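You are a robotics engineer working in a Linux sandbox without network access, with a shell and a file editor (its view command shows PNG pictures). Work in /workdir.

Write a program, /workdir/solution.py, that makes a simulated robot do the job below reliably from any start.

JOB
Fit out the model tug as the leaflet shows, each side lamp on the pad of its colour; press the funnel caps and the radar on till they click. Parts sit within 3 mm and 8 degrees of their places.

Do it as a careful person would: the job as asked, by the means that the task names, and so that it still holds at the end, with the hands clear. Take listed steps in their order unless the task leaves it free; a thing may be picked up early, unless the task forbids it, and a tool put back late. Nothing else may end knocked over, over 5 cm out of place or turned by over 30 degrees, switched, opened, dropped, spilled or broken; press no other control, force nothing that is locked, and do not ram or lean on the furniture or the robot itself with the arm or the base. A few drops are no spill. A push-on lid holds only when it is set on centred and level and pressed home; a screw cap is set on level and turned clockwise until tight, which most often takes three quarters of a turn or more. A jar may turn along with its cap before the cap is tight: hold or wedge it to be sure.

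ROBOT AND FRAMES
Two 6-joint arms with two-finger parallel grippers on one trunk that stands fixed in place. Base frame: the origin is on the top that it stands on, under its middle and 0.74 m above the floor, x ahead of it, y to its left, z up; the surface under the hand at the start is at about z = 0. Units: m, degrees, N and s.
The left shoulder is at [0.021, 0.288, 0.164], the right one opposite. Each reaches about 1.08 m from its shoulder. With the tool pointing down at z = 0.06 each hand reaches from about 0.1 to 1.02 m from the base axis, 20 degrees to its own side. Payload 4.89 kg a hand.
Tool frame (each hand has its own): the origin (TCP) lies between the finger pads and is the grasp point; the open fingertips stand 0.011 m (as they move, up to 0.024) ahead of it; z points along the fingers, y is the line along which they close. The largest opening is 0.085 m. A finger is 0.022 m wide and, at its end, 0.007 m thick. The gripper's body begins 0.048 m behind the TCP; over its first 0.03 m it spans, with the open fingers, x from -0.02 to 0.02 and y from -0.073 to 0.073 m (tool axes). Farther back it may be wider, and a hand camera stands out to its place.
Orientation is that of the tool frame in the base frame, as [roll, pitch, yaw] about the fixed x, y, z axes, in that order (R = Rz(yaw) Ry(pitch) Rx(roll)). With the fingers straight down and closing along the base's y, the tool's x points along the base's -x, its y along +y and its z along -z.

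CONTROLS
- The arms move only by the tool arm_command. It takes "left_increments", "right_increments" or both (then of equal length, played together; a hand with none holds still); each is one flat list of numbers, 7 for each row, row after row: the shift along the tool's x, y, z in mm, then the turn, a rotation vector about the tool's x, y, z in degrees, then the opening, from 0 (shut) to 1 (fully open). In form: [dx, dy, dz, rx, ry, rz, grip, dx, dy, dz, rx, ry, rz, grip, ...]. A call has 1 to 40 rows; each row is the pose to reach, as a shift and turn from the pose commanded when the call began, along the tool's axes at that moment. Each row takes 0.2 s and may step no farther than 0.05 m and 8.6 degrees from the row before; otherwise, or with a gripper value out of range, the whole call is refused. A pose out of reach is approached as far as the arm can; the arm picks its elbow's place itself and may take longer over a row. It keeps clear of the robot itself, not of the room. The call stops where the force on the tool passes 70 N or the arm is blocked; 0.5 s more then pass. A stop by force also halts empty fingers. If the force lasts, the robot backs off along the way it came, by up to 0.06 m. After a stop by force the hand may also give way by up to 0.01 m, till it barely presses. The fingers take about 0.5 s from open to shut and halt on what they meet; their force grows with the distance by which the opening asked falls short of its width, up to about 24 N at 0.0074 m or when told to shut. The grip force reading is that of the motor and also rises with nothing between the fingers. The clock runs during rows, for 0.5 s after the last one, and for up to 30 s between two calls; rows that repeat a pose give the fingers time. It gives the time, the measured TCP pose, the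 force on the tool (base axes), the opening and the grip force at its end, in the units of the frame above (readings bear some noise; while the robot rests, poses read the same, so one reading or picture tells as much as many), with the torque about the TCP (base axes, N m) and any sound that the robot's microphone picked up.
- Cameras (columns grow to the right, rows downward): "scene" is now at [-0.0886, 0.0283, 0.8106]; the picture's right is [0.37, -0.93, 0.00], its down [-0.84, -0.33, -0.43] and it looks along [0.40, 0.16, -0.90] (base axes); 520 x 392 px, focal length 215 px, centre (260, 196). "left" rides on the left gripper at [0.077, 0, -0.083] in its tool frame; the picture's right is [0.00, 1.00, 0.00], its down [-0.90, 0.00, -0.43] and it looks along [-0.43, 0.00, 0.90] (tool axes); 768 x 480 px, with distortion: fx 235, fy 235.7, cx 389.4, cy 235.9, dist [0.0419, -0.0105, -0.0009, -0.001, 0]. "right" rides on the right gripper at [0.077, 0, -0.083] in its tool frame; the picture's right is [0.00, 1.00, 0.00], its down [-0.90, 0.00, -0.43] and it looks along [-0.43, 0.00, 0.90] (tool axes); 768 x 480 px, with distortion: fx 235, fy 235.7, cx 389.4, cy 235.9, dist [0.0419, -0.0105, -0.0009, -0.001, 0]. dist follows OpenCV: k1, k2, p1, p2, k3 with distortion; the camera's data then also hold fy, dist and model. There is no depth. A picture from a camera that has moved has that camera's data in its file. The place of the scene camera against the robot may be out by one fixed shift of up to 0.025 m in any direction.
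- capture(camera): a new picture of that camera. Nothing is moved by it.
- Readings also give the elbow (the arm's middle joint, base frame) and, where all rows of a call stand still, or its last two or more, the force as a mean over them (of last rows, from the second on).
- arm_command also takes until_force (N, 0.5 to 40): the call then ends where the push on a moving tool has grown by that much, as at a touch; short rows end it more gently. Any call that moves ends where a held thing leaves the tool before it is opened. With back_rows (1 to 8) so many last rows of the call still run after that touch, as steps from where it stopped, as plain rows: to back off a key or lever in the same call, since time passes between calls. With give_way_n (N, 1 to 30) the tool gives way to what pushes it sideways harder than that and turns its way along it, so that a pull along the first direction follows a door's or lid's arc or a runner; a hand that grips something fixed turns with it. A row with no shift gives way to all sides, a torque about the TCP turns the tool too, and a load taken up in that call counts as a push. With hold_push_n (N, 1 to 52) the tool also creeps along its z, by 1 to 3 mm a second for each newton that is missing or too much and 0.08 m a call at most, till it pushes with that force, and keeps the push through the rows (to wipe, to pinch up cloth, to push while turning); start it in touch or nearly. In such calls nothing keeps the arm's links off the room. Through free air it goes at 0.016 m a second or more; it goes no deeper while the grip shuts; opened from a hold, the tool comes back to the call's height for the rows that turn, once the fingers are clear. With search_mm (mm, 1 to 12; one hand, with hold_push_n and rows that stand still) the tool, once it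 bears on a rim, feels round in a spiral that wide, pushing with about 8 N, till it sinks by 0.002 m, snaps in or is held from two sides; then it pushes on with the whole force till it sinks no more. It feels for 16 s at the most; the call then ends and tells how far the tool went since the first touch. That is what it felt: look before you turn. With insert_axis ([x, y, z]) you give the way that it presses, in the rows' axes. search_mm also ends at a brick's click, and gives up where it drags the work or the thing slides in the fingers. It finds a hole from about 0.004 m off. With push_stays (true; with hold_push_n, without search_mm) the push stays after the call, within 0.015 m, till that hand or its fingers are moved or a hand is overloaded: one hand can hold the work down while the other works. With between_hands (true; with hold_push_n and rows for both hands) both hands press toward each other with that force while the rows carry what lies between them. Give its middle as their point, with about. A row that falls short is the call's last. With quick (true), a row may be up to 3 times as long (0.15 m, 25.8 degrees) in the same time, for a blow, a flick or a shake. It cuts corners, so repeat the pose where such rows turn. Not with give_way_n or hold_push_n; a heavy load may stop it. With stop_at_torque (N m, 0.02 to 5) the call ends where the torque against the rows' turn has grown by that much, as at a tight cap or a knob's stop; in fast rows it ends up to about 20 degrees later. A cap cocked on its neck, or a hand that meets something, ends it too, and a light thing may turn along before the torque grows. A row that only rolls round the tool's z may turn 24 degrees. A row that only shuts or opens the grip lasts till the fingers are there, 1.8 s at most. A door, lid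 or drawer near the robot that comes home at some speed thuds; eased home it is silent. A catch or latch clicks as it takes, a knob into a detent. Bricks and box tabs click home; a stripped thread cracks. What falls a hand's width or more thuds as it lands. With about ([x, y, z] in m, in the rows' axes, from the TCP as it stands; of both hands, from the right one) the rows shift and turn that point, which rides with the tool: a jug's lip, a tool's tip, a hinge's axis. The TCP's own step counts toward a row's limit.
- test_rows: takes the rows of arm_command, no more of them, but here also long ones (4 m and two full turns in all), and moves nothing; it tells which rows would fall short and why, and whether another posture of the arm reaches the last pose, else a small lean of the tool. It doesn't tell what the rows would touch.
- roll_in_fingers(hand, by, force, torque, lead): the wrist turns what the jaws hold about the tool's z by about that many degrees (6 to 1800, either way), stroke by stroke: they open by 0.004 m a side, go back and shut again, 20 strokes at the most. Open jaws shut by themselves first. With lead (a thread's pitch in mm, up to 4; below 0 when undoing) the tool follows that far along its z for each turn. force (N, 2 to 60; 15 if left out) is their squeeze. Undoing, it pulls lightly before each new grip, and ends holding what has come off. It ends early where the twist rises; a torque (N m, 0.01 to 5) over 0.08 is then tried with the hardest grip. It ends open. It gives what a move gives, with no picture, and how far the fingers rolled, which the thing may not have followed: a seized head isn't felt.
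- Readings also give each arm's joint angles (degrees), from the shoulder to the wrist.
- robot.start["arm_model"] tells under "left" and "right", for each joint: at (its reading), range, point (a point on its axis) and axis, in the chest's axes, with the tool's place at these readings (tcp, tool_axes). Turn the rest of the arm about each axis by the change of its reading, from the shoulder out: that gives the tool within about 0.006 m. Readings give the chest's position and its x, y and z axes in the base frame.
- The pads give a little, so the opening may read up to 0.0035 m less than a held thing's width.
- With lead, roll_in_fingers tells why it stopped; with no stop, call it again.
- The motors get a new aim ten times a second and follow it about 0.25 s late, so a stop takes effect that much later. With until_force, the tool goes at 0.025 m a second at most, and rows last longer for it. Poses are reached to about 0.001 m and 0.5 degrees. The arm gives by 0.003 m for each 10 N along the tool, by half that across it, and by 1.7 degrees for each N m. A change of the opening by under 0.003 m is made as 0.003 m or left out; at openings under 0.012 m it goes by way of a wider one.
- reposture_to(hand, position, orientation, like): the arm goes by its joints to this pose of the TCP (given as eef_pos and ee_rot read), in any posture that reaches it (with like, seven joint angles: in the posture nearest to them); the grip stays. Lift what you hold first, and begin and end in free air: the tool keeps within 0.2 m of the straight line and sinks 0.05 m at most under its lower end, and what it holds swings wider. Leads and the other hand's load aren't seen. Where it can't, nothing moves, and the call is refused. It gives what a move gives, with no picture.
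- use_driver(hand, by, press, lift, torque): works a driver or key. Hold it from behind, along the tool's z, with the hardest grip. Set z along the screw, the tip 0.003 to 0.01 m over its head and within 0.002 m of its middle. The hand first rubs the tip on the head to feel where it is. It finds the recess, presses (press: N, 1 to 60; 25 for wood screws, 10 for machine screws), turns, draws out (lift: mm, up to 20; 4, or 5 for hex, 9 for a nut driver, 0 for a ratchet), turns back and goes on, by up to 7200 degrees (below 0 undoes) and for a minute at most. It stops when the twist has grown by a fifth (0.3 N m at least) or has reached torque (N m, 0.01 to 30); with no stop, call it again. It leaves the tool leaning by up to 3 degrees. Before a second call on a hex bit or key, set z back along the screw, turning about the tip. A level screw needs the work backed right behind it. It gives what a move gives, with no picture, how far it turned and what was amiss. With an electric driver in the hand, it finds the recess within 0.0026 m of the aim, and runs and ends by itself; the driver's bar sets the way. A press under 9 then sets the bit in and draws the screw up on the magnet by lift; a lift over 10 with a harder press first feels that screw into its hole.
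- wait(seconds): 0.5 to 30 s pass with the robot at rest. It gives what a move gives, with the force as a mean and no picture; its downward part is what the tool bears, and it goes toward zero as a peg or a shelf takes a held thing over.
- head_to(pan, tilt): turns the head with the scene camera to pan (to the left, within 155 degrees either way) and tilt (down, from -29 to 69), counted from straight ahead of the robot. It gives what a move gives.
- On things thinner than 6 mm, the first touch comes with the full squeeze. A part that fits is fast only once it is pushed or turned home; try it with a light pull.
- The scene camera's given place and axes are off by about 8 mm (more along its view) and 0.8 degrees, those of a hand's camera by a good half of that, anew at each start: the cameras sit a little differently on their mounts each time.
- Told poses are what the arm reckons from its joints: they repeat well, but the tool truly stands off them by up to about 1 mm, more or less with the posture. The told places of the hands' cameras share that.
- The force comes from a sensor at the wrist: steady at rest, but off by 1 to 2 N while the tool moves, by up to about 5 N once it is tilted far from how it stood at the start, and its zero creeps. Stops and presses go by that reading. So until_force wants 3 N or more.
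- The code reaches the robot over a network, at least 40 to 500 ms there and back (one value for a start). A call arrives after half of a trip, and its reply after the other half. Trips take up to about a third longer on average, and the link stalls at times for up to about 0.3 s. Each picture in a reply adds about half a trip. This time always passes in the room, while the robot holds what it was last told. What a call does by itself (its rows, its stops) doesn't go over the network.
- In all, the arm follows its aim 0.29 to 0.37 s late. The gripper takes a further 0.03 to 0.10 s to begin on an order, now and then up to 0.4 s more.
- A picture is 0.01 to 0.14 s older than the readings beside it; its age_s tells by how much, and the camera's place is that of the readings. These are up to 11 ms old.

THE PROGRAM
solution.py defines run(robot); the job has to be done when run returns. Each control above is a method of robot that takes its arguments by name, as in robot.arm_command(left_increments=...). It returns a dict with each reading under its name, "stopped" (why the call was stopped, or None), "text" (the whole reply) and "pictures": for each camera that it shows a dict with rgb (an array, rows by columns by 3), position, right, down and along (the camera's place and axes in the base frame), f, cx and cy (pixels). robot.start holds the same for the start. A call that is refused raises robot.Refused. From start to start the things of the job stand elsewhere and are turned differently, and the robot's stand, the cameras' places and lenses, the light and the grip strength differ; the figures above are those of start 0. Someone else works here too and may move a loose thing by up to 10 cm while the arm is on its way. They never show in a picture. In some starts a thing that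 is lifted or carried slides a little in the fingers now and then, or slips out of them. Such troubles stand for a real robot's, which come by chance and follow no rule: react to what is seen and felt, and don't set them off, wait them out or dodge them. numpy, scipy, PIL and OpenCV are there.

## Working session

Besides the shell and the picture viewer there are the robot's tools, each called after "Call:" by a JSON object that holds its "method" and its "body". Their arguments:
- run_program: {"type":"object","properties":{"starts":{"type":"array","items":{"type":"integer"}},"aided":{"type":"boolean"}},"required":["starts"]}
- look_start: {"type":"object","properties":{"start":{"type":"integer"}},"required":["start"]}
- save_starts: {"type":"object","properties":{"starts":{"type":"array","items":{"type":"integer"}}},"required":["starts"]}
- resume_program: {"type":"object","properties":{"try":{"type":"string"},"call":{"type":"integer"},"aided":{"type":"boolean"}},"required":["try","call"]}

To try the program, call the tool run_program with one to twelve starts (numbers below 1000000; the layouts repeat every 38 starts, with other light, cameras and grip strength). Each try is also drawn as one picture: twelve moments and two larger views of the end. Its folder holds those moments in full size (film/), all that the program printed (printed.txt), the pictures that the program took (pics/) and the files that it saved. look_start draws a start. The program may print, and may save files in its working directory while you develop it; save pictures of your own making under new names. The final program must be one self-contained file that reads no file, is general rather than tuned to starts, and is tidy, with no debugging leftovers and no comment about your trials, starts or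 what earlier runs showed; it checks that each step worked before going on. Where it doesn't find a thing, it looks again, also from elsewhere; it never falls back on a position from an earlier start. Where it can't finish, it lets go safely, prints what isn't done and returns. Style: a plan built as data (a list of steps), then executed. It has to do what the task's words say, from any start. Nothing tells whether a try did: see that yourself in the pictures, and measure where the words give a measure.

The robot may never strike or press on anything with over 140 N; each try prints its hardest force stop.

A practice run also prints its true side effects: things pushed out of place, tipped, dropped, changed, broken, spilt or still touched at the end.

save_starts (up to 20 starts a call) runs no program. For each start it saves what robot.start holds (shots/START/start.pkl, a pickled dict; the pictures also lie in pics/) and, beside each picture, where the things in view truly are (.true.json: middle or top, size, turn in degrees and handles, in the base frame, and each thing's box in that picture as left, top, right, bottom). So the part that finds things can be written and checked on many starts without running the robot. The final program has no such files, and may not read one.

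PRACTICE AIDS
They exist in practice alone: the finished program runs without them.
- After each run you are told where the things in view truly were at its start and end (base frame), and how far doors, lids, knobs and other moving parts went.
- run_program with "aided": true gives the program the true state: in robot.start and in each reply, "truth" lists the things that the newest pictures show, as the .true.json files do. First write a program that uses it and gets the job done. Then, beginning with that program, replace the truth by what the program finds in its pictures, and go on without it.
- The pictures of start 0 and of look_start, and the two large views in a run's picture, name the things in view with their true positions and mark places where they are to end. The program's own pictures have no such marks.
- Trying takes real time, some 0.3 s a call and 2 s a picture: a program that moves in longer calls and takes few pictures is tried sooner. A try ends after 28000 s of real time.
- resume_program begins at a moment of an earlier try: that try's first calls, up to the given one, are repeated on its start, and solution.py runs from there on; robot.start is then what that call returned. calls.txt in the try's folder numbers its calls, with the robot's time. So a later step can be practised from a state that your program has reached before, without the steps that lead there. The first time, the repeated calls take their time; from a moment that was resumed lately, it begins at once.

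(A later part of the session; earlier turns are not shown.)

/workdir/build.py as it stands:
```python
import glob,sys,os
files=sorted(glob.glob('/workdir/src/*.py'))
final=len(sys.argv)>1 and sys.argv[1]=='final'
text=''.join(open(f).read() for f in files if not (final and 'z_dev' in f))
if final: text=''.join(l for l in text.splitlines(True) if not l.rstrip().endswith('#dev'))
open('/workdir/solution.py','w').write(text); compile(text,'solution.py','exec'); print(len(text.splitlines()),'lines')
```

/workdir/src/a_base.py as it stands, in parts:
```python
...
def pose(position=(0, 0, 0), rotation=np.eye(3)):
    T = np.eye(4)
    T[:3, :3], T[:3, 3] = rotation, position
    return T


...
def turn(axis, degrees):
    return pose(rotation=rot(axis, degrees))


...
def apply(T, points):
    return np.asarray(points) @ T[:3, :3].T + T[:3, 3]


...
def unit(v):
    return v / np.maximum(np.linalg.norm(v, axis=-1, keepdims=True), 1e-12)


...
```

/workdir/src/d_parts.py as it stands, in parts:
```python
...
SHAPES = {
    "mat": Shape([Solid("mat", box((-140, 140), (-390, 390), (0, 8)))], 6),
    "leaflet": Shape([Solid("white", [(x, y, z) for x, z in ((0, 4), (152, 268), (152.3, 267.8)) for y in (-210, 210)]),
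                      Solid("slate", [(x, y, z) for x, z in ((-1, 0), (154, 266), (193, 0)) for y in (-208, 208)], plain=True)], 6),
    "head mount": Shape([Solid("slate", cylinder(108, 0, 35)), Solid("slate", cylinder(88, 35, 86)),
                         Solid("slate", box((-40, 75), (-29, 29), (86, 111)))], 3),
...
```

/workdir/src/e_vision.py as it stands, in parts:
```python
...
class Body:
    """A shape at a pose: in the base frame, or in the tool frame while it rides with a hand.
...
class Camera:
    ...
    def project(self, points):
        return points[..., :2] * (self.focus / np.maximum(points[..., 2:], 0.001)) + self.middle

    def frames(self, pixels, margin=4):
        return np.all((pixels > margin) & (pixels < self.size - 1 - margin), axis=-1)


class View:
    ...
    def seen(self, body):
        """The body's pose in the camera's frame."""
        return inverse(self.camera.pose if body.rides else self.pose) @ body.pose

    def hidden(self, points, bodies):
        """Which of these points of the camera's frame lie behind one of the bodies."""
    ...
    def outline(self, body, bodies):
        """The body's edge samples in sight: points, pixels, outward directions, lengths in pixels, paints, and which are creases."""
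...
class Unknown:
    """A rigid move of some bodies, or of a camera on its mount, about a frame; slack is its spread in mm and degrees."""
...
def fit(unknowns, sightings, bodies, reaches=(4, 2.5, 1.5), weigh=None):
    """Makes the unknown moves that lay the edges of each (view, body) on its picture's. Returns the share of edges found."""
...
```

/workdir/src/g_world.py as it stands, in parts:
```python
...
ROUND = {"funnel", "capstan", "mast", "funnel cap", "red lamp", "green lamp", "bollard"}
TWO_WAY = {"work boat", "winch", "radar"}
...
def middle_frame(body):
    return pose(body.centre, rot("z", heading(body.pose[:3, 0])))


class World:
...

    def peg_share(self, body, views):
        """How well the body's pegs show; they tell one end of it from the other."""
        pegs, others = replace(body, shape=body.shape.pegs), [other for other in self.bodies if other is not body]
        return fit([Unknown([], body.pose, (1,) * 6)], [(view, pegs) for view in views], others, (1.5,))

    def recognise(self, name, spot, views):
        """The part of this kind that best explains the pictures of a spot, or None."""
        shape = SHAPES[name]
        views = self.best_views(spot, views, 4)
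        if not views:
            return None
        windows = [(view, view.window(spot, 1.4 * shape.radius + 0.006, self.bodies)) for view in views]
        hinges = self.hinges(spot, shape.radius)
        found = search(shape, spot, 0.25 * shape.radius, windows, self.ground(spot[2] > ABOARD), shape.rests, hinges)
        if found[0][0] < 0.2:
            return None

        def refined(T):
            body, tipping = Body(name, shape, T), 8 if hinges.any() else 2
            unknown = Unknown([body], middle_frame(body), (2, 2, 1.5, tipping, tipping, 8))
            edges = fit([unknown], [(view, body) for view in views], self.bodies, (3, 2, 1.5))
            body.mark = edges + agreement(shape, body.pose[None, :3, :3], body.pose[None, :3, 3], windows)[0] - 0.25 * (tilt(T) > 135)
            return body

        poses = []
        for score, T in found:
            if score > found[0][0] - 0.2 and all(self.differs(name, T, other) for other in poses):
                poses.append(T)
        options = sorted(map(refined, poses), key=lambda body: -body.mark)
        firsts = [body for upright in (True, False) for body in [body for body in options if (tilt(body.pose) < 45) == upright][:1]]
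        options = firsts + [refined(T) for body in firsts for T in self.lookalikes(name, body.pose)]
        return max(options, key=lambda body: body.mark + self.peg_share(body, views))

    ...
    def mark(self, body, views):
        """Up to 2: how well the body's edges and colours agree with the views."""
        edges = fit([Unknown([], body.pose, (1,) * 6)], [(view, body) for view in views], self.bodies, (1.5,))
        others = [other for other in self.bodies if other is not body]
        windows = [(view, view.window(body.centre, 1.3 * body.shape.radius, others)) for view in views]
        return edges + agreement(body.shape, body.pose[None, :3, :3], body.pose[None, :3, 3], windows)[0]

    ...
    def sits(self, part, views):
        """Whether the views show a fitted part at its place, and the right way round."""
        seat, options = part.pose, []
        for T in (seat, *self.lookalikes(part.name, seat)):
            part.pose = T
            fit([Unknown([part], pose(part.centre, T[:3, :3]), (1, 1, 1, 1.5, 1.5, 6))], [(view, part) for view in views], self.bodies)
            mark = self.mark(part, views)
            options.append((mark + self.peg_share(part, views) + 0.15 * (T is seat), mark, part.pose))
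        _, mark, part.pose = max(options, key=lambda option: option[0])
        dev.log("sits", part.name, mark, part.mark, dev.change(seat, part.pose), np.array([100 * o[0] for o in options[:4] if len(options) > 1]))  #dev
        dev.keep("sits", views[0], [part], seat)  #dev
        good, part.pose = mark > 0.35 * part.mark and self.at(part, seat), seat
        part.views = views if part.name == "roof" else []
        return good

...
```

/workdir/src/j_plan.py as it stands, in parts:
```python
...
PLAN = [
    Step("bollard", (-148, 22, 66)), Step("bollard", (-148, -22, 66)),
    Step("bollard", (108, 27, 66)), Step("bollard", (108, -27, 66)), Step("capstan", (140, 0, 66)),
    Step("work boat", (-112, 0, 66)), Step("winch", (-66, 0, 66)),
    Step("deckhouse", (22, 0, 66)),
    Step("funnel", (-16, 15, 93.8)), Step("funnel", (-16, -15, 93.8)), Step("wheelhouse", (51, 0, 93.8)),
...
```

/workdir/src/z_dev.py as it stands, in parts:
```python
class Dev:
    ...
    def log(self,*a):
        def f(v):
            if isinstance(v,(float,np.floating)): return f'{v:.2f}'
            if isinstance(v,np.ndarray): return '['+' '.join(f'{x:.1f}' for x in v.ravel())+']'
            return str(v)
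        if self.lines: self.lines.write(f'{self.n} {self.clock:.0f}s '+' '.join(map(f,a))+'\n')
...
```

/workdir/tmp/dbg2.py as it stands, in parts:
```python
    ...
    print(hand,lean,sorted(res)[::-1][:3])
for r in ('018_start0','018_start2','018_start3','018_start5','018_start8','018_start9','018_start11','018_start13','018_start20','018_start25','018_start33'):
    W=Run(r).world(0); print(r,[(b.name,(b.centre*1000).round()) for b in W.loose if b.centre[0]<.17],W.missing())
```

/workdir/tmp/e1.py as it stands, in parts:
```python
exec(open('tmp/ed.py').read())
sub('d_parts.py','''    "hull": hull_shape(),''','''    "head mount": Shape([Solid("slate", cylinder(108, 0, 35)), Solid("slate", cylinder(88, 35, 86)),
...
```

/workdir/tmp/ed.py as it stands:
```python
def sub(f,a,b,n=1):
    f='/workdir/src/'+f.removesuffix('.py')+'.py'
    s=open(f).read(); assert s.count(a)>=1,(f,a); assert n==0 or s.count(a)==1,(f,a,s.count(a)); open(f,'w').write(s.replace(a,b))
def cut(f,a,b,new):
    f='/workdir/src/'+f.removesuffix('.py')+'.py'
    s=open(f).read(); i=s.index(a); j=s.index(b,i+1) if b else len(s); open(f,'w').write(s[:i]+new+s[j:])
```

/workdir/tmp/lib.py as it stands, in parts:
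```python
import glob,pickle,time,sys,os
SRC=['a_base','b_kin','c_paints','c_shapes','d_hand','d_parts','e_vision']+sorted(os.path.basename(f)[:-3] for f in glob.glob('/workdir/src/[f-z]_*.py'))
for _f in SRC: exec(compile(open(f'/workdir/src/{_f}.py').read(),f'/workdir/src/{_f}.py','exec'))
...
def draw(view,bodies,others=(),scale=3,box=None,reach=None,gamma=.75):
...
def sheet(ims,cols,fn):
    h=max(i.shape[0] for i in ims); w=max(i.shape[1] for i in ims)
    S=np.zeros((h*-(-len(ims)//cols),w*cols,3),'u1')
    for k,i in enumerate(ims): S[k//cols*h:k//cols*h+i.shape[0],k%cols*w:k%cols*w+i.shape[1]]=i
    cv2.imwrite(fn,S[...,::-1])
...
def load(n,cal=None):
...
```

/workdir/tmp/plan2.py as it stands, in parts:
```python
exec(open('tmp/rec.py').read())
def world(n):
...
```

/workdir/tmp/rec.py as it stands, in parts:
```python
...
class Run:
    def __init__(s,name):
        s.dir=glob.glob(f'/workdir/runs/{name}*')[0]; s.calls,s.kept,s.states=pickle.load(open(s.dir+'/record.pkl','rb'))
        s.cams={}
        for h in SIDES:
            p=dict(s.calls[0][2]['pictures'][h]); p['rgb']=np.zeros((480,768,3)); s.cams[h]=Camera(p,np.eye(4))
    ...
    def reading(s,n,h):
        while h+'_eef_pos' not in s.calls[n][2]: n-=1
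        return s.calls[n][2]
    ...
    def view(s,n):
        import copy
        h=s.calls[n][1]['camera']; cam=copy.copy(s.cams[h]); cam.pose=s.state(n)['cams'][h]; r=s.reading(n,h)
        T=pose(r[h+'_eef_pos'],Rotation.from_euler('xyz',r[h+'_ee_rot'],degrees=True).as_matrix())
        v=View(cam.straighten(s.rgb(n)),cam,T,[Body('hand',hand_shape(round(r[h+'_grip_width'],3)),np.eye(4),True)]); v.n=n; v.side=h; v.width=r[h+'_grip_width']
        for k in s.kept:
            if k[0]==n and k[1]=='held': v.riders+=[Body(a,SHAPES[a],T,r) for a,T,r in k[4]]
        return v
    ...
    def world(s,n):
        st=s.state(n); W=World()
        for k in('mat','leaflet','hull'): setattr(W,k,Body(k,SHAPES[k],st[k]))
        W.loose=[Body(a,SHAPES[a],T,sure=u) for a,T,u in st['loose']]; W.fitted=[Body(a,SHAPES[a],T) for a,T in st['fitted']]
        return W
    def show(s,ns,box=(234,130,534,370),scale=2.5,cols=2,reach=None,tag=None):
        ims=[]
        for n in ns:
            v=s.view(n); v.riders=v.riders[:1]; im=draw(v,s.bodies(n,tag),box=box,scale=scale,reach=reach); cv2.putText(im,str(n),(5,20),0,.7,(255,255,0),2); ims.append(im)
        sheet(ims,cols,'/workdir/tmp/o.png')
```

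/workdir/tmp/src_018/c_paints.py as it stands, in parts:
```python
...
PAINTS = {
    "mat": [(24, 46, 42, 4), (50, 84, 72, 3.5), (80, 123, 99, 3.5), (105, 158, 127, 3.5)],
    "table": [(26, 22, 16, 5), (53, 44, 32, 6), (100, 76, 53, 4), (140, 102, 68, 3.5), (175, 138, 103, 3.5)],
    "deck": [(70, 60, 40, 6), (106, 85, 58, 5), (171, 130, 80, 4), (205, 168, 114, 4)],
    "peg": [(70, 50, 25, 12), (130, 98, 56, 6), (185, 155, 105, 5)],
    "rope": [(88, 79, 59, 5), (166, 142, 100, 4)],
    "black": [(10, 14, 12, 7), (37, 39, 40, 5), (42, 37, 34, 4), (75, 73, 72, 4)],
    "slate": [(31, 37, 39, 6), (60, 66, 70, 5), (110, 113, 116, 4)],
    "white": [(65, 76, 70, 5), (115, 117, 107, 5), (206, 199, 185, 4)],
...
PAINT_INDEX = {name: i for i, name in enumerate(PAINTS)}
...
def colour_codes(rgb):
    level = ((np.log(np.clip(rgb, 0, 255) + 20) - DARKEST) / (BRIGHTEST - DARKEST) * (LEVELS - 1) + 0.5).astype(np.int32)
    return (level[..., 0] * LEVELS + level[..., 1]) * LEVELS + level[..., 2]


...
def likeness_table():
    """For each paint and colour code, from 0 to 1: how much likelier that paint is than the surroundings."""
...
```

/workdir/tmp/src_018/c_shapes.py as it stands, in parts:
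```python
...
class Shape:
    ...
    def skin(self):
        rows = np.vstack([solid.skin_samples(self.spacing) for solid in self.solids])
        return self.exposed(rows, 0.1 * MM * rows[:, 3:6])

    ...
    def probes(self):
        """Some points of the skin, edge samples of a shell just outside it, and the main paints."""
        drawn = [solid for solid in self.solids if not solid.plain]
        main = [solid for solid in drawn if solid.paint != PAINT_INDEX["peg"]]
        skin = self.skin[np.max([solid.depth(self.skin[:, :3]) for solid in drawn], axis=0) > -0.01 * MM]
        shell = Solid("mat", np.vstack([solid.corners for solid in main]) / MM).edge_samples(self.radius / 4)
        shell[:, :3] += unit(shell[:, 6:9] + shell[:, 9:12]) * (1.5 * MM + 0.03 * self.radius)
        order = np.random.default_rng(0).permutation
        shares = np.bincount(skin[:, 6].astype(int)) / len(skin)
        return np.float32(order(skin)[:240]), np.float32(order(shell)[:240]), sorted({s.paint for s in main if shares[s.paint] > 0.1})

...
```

```bash
cd /workdir && export OMP_NUM_THREADS=1 && cat > tmp/t.py <<'E'
exec(open('tmp/rec.py').read())
ims=[]
for r,ns in(('018_start9',(245,572,576,578,580)),('018_start25',(179,183,185)),('018_start8',(229,233)),('018_start5',(286,)),('018_start3',(580,))):
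    R=Run(r)
    for n in ns:
        while R.calls[n][0]!='capture': n-=1
        v=R.view(n); W=R.world(n); b=Body('winch',SHAPES['winch'],W.hull.pose@PLAN[6].place)
        im=draw(v,[b],[x for x in W.bodies if x.name!='winch'],scale=380,gamma=.6); cv2.putText(im,f'{r[9:]}:{n}',(5,20),0,.7,(255,255,0),2); ims.append(im)
sheet(ims,4,'tmp/o.png')
E
python3 tmp/t.py
```

```text
(no output)
```

View /workdir/tmp/o.png

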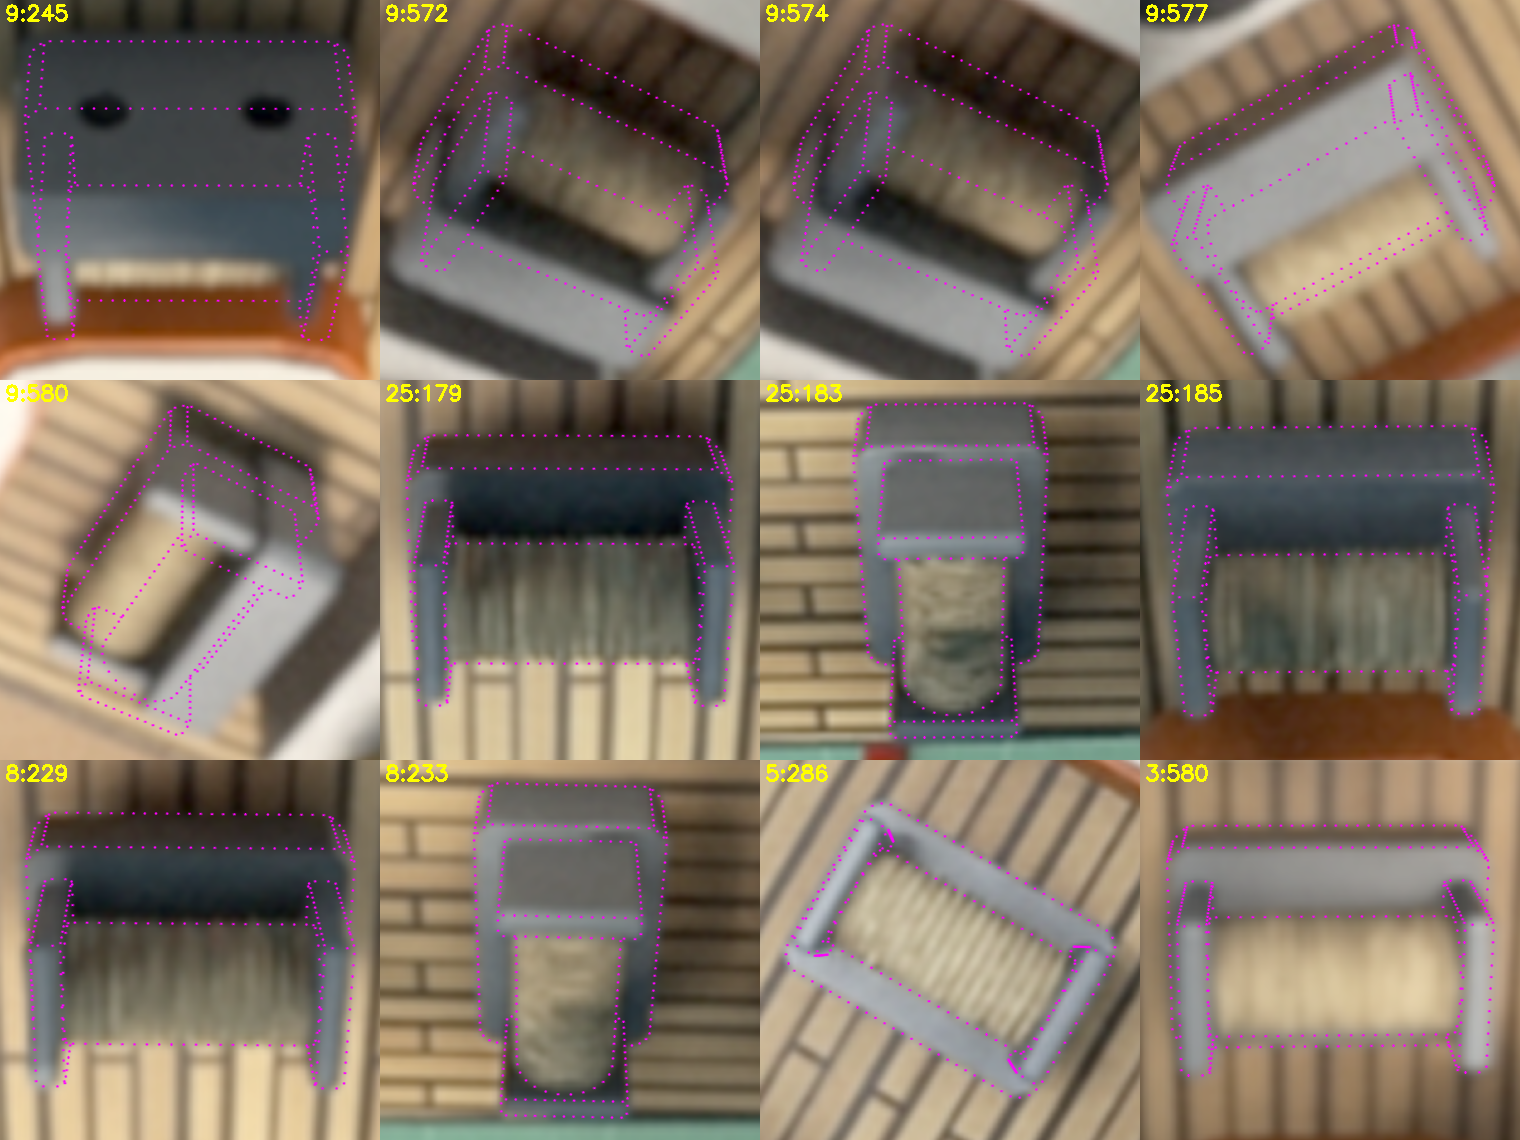

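```bash
cd /workdir && export OMP_NUM_THREADS=1 && cat > tmp/paints2.py <<'E'
exec(open('tmp/rec.py').read())
S={k:[] for k in PAINTS}; names=list(PAINTS)
for d in sorted(glob.glob('runs/018_*'))+['runs/017_start42','runs/017_start44']:
    R=Run(d[5:]+('' if 0 else '')) if 0 else None
    R=Run.__new__(Run); Run.__init__(R,d[5:]); 
    if R.dir!='/workdir/'+d:
        R.dir='/workdir/'+d; R.calls,R.kept,R.states=pickle.load(open(R.dir+'/record.pkl','rb'))
    for n,tag,tool,cp,bodies,before in R.kept:
        if tag not in('confirm','sits') or R.calls[n][0]!='capture': continue
        name,T,_=bodies[0]
        if name=='winch' and d.endswith('start9'): continue
        v=R.view(n)
        if not np.allclose(v.tool,tool,atol=2e-3): continue
        W=R.world(n); b=Body(name,SHAPES[name],T); others=[x for x in W.bodies if np.linalg.norm(x.centre-b.centre)>.01]
        sk=b.shape.skin; Tc=v.seen(b); P=apply(Tc,sk[:,:3]); ok=(np.einsum('ij,ij->i',sk[:,3:6]@Tc[:3,:3].T,unit(P))<-.25)&v.camera.frames(v.camera.project(P))
        sk,P=sk[ok],P[ok]; ok=~v.hidden(P*.999,[b]+others); sk,P=sk[ok],P[ok]
        if len(P)<20: continue
        o=v.outline(b,others)[1]; uv=v.camera.project(P)
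        if len(o)<5: continue
        ok=cKDTree(o).query(uv)[0]>2.2; u,w=np.rint(uv[ok]).astype(int).T
        for k in np.unique(sk[ok,6]).astype(int):
            C=v.image[w,u][sk[ok,6]==k]/16; C=C[np.random.permutation(len(C))[:60]]; S[names[k]]+=[(name,tag,*c) for c in C]
pickle.dump(S,open('tmp/paints2.pkl','wb'))
E
sed -i "s#s.dir=glob.glob(f'/workdir/runs/{name}\*')\[0\]#s.dir=sorted(glob.glob(f'/workdir/runs/{name}*'))[0]#" tmp/rec.py; time python3 tmp/paints2.py; cat > tmp/t.py <<'E'
exec(open('tmp/lib.py').read())
S=pickle.load(open('tmp/paints2.pkl','rb')); L=likeness_table()
for p,rows in S.items():
    if len(rows)<100: continue
    C=np.array([r[2:] for r in rows]); lk=L[PAINT_INDEX[p],colour_codes(C)]; lum=np.log(C+20).mean(1); q=np.percentile(lum,[1,12,37,63,88,100]); s=''
    for a,b in zip(q,q[1:]):
        m=(lum>=a)&(lum<=b); l=np.log(C[m]+20); s+=f" {tuple(np.median(C[m],0).round().astype(int).tolist())} s{100*np.median(np.hypot(*((l[:,[0,2]]-l[:,1:2])-np.median(l[:,[0,2]]-l[:,1:2],0)).T))/1.18:.0f} L{lk[m].mean():.2f}"
    print(p,len(C),f'{lk.mean():.2f}',s)
E
python3 tmp/t.py
```

```text
peg 2232 0.56  (32, 24, 14) s9 L0.23 (48, 38, 24) s9 L0.42 (74, 56, 33) s8 L0.62 (108, 80, 48) s7 L0.69 (149, 121, 78) s5 L0.79
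rope 1980 0.72  (33, 31, 23) s5 L0.14 (53, 48, 36) s5 L0.59 (82, 73, 53) s4 L0.86 (120, 103, 73) s4 L0.89 (179, 152, 106) s2 L0.92
black 14610 0.81  (10, 13, 12) s12 L0.74 (22, 23, 19) s14 L0.64 (35, 35, 35) s3 L0.87 (56, 54, 53) s3 L0.93 (99, 95, 91) s3 L0.87
slate 4643 0.78  (11, 13, 12) s11 L0.47 (25, 31, 32) s8 L0.83 (53, 55, 55) s6 L0.77 (87, 88, 88) s4 L0.84 (130, 137, 138) s3 L0.93
white 7708 0.93  (66, 77, 75) s6 L0.83 (109, 113, 110) s5 L0.90 (178, 176, 165) s3 L0.96 (221, 215, 199) s2 L0.97 (244, 237, 222) s2 L0.97
cream 1860 0.84  (58, 64, 54) s8 L0.66 (100, 99, 80) s6 L0.80 (132, 133, 113) s4 L0.83 (185, 174, 145) s3 L0.95 (219, 206, 174) s3 L0.94
red 5185 0.81  (44, 9, 4) s16 L0.70 (69, 20, 12) s23 L0.62 (94, 30, 23) s16 L0.89 (152, 44, 38) s8 L0.93 (188, 76, 68) s11 L0.89
orange 2193 0.91  (36, 18, 6) s7 L0.91 (89, 39, 17) s9 L0.91 (138, 59, 25) s8 L0.93 (193, 89, 43) s12 L0.89 (238, 131, 74) s9 L0.92
yellow 3780 0.81  (55, 43, 11) s10 L0.82 (87, 64, 19) s10 L0.90 (131, 95, 33) s15 L0.79 (180, 134, 43) s10 L0.78 (214, 167, 59) s10 L0.73
brass 3812 0.82  (40, 28, 4) s29 L0.51 (66, 50, 11) s13 L0.80 (88, 69, 19) s8 L0.92 (115, 89, 26) s7 L0.94 (213, 176, 68) s16 L0.70
green 1894 0.54  (6, 36, 17) s14 L0.84 (12, 54, 25) s16 L0.81 (25, 69, 32) s32 L0.60 (52, 97, 40) s14 L0.31 (69, 120, 62) s26 L0.10
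blue 3600 0.94  (7, 21, 36) s6 L0.87 (17, 36, 69) s5 L0.93 (46, 72, 126) s9 L0.95 (58, 92, 158) s5 L0.96 (80, 122, 192) s4 L0.96
real	0m17.321s
user	0m18.895s
sys	0m0.702s
```

```bash
cd /workdir && export OMP_NUM_THREADS=1 && cat > tmp/winch.py <<'E'
exec(open('tmp/rec.py').read())
import re
var=sys.argv[1]
if 'p' in var: PAINTS['rope']+=[(45,41,31,5)]; PAINTS['slate']+=[(14,17,17,8),(38,50,60,6)]
if 'm' in var:
    a,b,c=SHAPES['winch'].probes; SHAPES['winch'].__dict__['probes']=(a,b,[PAINT_INDEX['slate']])
def caps(R,n,k): return [R.view(m) for m in [m for m in range(n,max(n-14,0),-1) if R.calls[m][0]=='capture'][:k]]
def alikes(T):
    c=SHAPES['winch'].centre; return [T@pose(c)@turn('y',a)@pose(-c) for a in(0,90,180,270)]
for d in sorted(glob.glob('runs/018_*')):
    R=Run(d[5:]+'/'); out=''; last=-9
    for l in open(d+'/log.txt'):
        m=re.match(r'(\d+) \S+ (sits|inspect) winch ([-\d.]+)',l)
        if not m: continue
        n=int(m[1]); 
        if n>700 or n>500 and d.endswith('12'): continue
        W=R.world(n); k=3 if m[2]=='inspect' or n-last<10 else 1; last=n; V=caps(R,n,k)
        if m[2]=='sits': T=[b for b in R.bodies(n,'sits')][0].pose; W.hull.pose=[b for b in R.bodies(n,'hull')][0].pose
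        else:
            nx=[k for k in R.kept if k[0]>n and k[1]=='confirm' and k[4][0][0]=='winch']
            if not nx: continue
            T=nx[0][5]
        W.loose=[b for b in W.loose if b.name!='winch']; W.fitted=[b for b in W.fitted if b.name!='winch']; res=[]
        for A in alikes(T):
            b=Body('winch',SHAPES['winch'],A); e=fit([Unknown([b],middle_frame(b),(2,2,1.5,4,4,6))],[(v,b) for v in V],W.bodies); res.append((W.mark(b,V),e))
        out+=f" {m[2][0]}{n}:{res[0][0]:.2f}({res[0][1]:.2f})/{max(r[0] for r in res[1:]):.2f}({max(r[1] for r in res[1:]):.2f})"
    print(d[14:],out)
E
sed -i "s#glob.glob(f'/workdir/runs/{name}\*')#glob.glob(f'/workdir/runs/{name}*' if name[-1]!='/' else f'/workdir/runs/{name[:-1]}')#" tmp/rec.py
(python3 tmp/winch.py 0 > tmp/p1.txt 2>&1 & python3 tmp/winch.py pm > tmp/p2.txt 2>&1; wait); cat tmp/p1.txt; echo; cat tmp/p2.txt
```

```text
0  i198:0.80(0.21)/0.50(0.08) s220:0.61(0.23)/0.42(0.10)
11 
12  i215:0.82(0.21)/0.58(0.08) s232:0.35(0.17)/0.19(0.11) s469:0.54(0.24)/0.54(0.17)
13  i171:0.78(0.23)/0.44(0.08) s190:0.27(0.26)/0.13(0.12) s196:0.56(0.21)/0.28(0.10)
2  i161:0.79(0.18)/0.44(0.07) s182:0.29(0.18)/0.28(0.08)
20  i200:0.71(0.17)/0.41(0.07) s217:0.33(0.18)/0.17(0.09) s560:0.60(0.16)/0.35(0.10)
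25  i163:1.01(0.27)/0.69(0.09) s179:0.07(0.21)/-0.01(0.11) s185:0.38(0.23)/0.18(0.11) s537:0.50(0.24)/0.22(0.09)
3  i206:0.72(0.20)/0.42(0.07) s224:0.32(0.16)/0.35(0.11) s580:0.60(0.16)/0.54(0.20)
33  i164:0.83(0.27)/0.47(0.07) i180:0.74(0.21)/0.47(0.07) s199:0.37(0.19)/0.31(0.08)
5  i213:0.57(0.22)/0.31(0.08) i264:0.65(0.22)/0.47(0.10) s282:0.18(0.21)/0.04(0.13) s288:0.37(0.26)/0.12(0.10)
8  i212:0.98(0.24)/0.62(0.10) s229:0.18(0.20)/0.12(0.07) s235:0.45(0.18)/0.25(0.09) s576:0.58(0.17)/0.52(0.22)
9  i202:0.71(0.15)/0.45(0.07) i222:0.52(0.05)/0.71(0.14) s245:0.76(0.07)/1.05(0.29) s572:0.08(0.06)/0.54(0.15) s580:0.11(0.06)/0.53(0.13) i587:0.52(0.08)/0.49(0.07) s644:0.44(0.16)/0.26(0.07) s646:0.37(0.11)/0.29(0.08)

0  i198:0.79(0.21)/0.52(0.08) s220:0.75(0.23)/0.64(0.09)
11 
12  i215:0.78(0.20)/0.55(0.08) s232:0.80(0.21)/0.71(0.11) s469:0.66(0.26)/0.70(0.16)
13  i171:0.86(0.23)/0.53(0.09) s190:0.76(0.26)/0.67(0.11) s196:0.79(0.21)/0.52(0.10)
2  i161:0.72(0.18)/0.43(0.08) s182:0.65(0.20)/0.59(0.09)
20  i200:0.76(0.17)/0.47(0.07) s217:0.68(0.21)/0.58(0.09) s560:0.61(0.15)/0.45(0.10)
25  i163:0.93(0.27)/0.60(0.09) s179:0.79(0.23)/0.69(0.14) s185:0.87(0.24)/0.56(0.11) s537:0.78(0.25)/0.57(0.08)
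3  i206:0.71(0.21)/0.42(0.08) s224:0.73(0.18)/0.74(0.12) s580:0.61(0.16)/0.56(0.20)
33  i164:0.72(0.26)/0.43(0.07) i180:0.72(0.21)/0.51(0.07) s199:0.66(0.22)/0.52(0.08)
5  i213:0.76(0.22)/0.49(0.08) i264:0.80(0.23)/0.62(0.10) s282:0.80(0.24)/0.78(0.13) s288:0.93(0.27)/0.64(0.10)
8  i212:0.89(0.24)/0.52(0.10) s229:0.71(0.24)/0.63(0.07) s235:0.76(0.18)/0.53(0.09) s576:0.57(0.16)/0.58(0.21)
9  i202:0.74(0.14)/0.52(0.07) i222:0.67(0.05)/0.86(0.14) s245:0.86(0.08)/1.02(0.29) s572:0.23(0.08)/0.59(0.16) s580:0.29(0.06)/0.62(0.13) i587:0.56(0.07)/0.50(0.06) s644:0.67(0.19)/0.52(0.07) s646:0.52(0.12)/0.42(0.09)
```

```bash
cd /workdir && export OMP_NUM_THREADS=1 && python3 - <<'E'
exec(open('tmp/ed.py').read())
sub('c_paints','"rope": [(88, 79, 59, 5)','"rope": [(45, 41, 31, 5), (88, 79, 59, 5)')
sub('c_paints','"slate": [(31, 37, 39, 6),','"slate": [(14, 17, 17, 8), (31, 37, 39, 6), (38, 50, 60, 6),')
sub('c_shapes','''        shares = np.bincount(skin[:, 6].astype(int)) / len(skin)
''','''        shares = np.bincount(skin[:, 6].astype(int), skin[:, 6] != PAINT_INDEX["rope"]) / len(skin)
''')
sub('c_shapes','just outside it, and the main paints."""','just outside it, and the paints that set it off from wood."""')
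cut('g_world','    def peg_share','    def recognise','''    def edge_share(self, body, views, shape):
        """The share of a shape's edges that the views show at the body's pose."""
        drawn, others = replace(body, shape=shape), [other for other in self.bodies if other is not body]
        return fit([Unknown([], body.pose, (1,) * 6)], [(view, drawn) for view in views], others, (1.5,))

    def detail(self, body, views):
        """How well the body's edges and its pegs show; they tell poses apart that fill the same space."""
        return 2 * self.edge_share(body, views, body.shape) + self.edge_share(body, views, body.shape.pegs)

''')
sub('g_world','body.mark + self.peg_share(body, views))','body.mark + self.detail(body, views))')
sub('g_world','mark + self.peg_share(part, views) + 0.15','mark + self.detail(part, views) + 0.15')
sub('g_world','''        edges = fit([Unknown([], body.pose, (1,) * 6)], [(view, body) for view in views], self.bodies, (1.5,))
        others = [other for other in self.bodies if other is not body]
''','''        edges, others = self.edge_share(body, views, body.shape), [other for other in self.bodies if other is not body]
''')
sub('g_world','''        shape = SHAPES[name]
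        turns = [] if name in ROUND | TWO_WAY else [turn("z", angle) for angle in ((180,) if name == "deckhouse" else (90, 180, 270))]
''','''        shape, axis = SHAPES[name], "y" if name in TWO_WAY else "z"
        turns = [] if name in ROUND or name == "radar" else [turn(axis, angle) for angle in ((180,) if name == "deckhouse" else (90, 180, 270))]
''')
E
python3 build.py; cat > tmp/slips.py <<'E'
exec(open('tmp/rec.py').read())
import re
for d in sorted(sum((glob.glob(f'runs/{a}_*') for a in sys.argv[1:]),[])):
    R=Run(d[5:]+'/'); last=None; out=''
    for l in open(d+'/log.txt'):
        if ' move ' in l: last=re.sub(r' (final|aside).*','',l.split(' move ')[1]).strip()
        if ' width ' in l: n0=int(l.split()[0]); t0=R.calls[n0][2]['clock']; h=[k for k in R.calls[n0][1] if 'incr' in k][0].split('_')[0]; p0=np.array(R.calls[n0][2][h+'_eef_pos'])
        if 'TROUBLE the part slipped' in l or 'SLID' in l:
            n=int(l.split()[0]); r=R.reading(n,h); out+=f" | {n} {last} {'slid '+l.split('[')[1].split(']')[0] if 'SLID' in l else 'OUT'} +{n-n0}c {r['clock']-t0:.1f}s {((np.array(r[h+'_eef_pos'])-p0)*1000).round().astype(int)}"
    print(d[5:],out)
E
python3 tmp/slips.py 017 018
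```

```text
2043 lines
017_start42  | 112 bollard slid -0.4 -0.1 -0.3 +4c 6.8s [-52  36  66] | 328 wheelhouse OUT +3c 5.4s [-64 -84 141]
017_start44 
017_start53  | 103 bollard OUT +2c 1.9s [ 0  0 54] | 381 wheelhouse slid -0.2 0.1 4.6 +35c 98.3s [-86 -20  59] | 548 wheelhouse slid 0.5 0.1 -0.3 +25c 64.4s [-131 -111  107] | 709 wheelhouse slid -0.4 -0.0 2.7 +5c 8.2s [-127 -111  150]
018_start0  | 71 bollard slid 0.0 -0.1 2.5 +4c 6.0s [-148  327  120] | 526 radar slid -0.6 -0.1 0.9 +4c 5.8s [-10 -74  56] | 548 radar slid -4.0 -0.1 4.9 +5c 8.4s [ 11 -28  56]
018_start11 
018_start12 
018_start13 
018_start2  | 474 radar slid -0.7 0.0 1.0 +5c 8.1s [-68 -25  55] | 497 radar slid -1.5 -0.1 1.9 +5c 7.9s [ 6 32 56]
018_start20 
018_start25  | 89 bollard slid -0.1 0.1 3.5 +4c 5.2s [-149   86  120] | 206 deckhouse slid -2.1 -0.1 5.1 +5c 9.8s [  46 -421  124] | 324 funnel cap OUT +3c 4.2s [ -1  30 103] | 489 radar OUT +4c 10.9s [  -7 -170   94]
018_start3  | 310 wheelhouse slid 0.5 0.0 5.0 +4c 5.6s [ -40 -265  148]
018_start33  | 171 winch OUT +2c 1.8s [ 0 -1 56] | 472 radar slid -11.1 -0.0 7.2 +5c 7.6s [-38 -47  52]
018_start5  | 347 funnel OUT +3c 7.1s [ 67 147 104] | 462 funnel cap slid -0.3 0.2 -0.5 +5c 8.3s [-119  418  193]
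018_start8  | 249 deckhouse OUT +2c 2.2s [-1  0 57] | 535 radar slid -2.5 0.1 3.0 +4c 7.2s [36  5 56]
018_start9  | 209 winch OUT +2c 2.3s [-9  5 53] | 236 winch slid 0.8 -0.1 1.7 +4c 7.4s [-166 -365  129] | 258 deckhouse OUT +2c 2.7s [ 0  0 57] | 511 radar slid -0.7 -0.1 1.5 +4c 7.1s [-52 -77  55] | 546 radar slid -0.8 -0.2 3.8 +4c 5.9s [-129   26  245]
```

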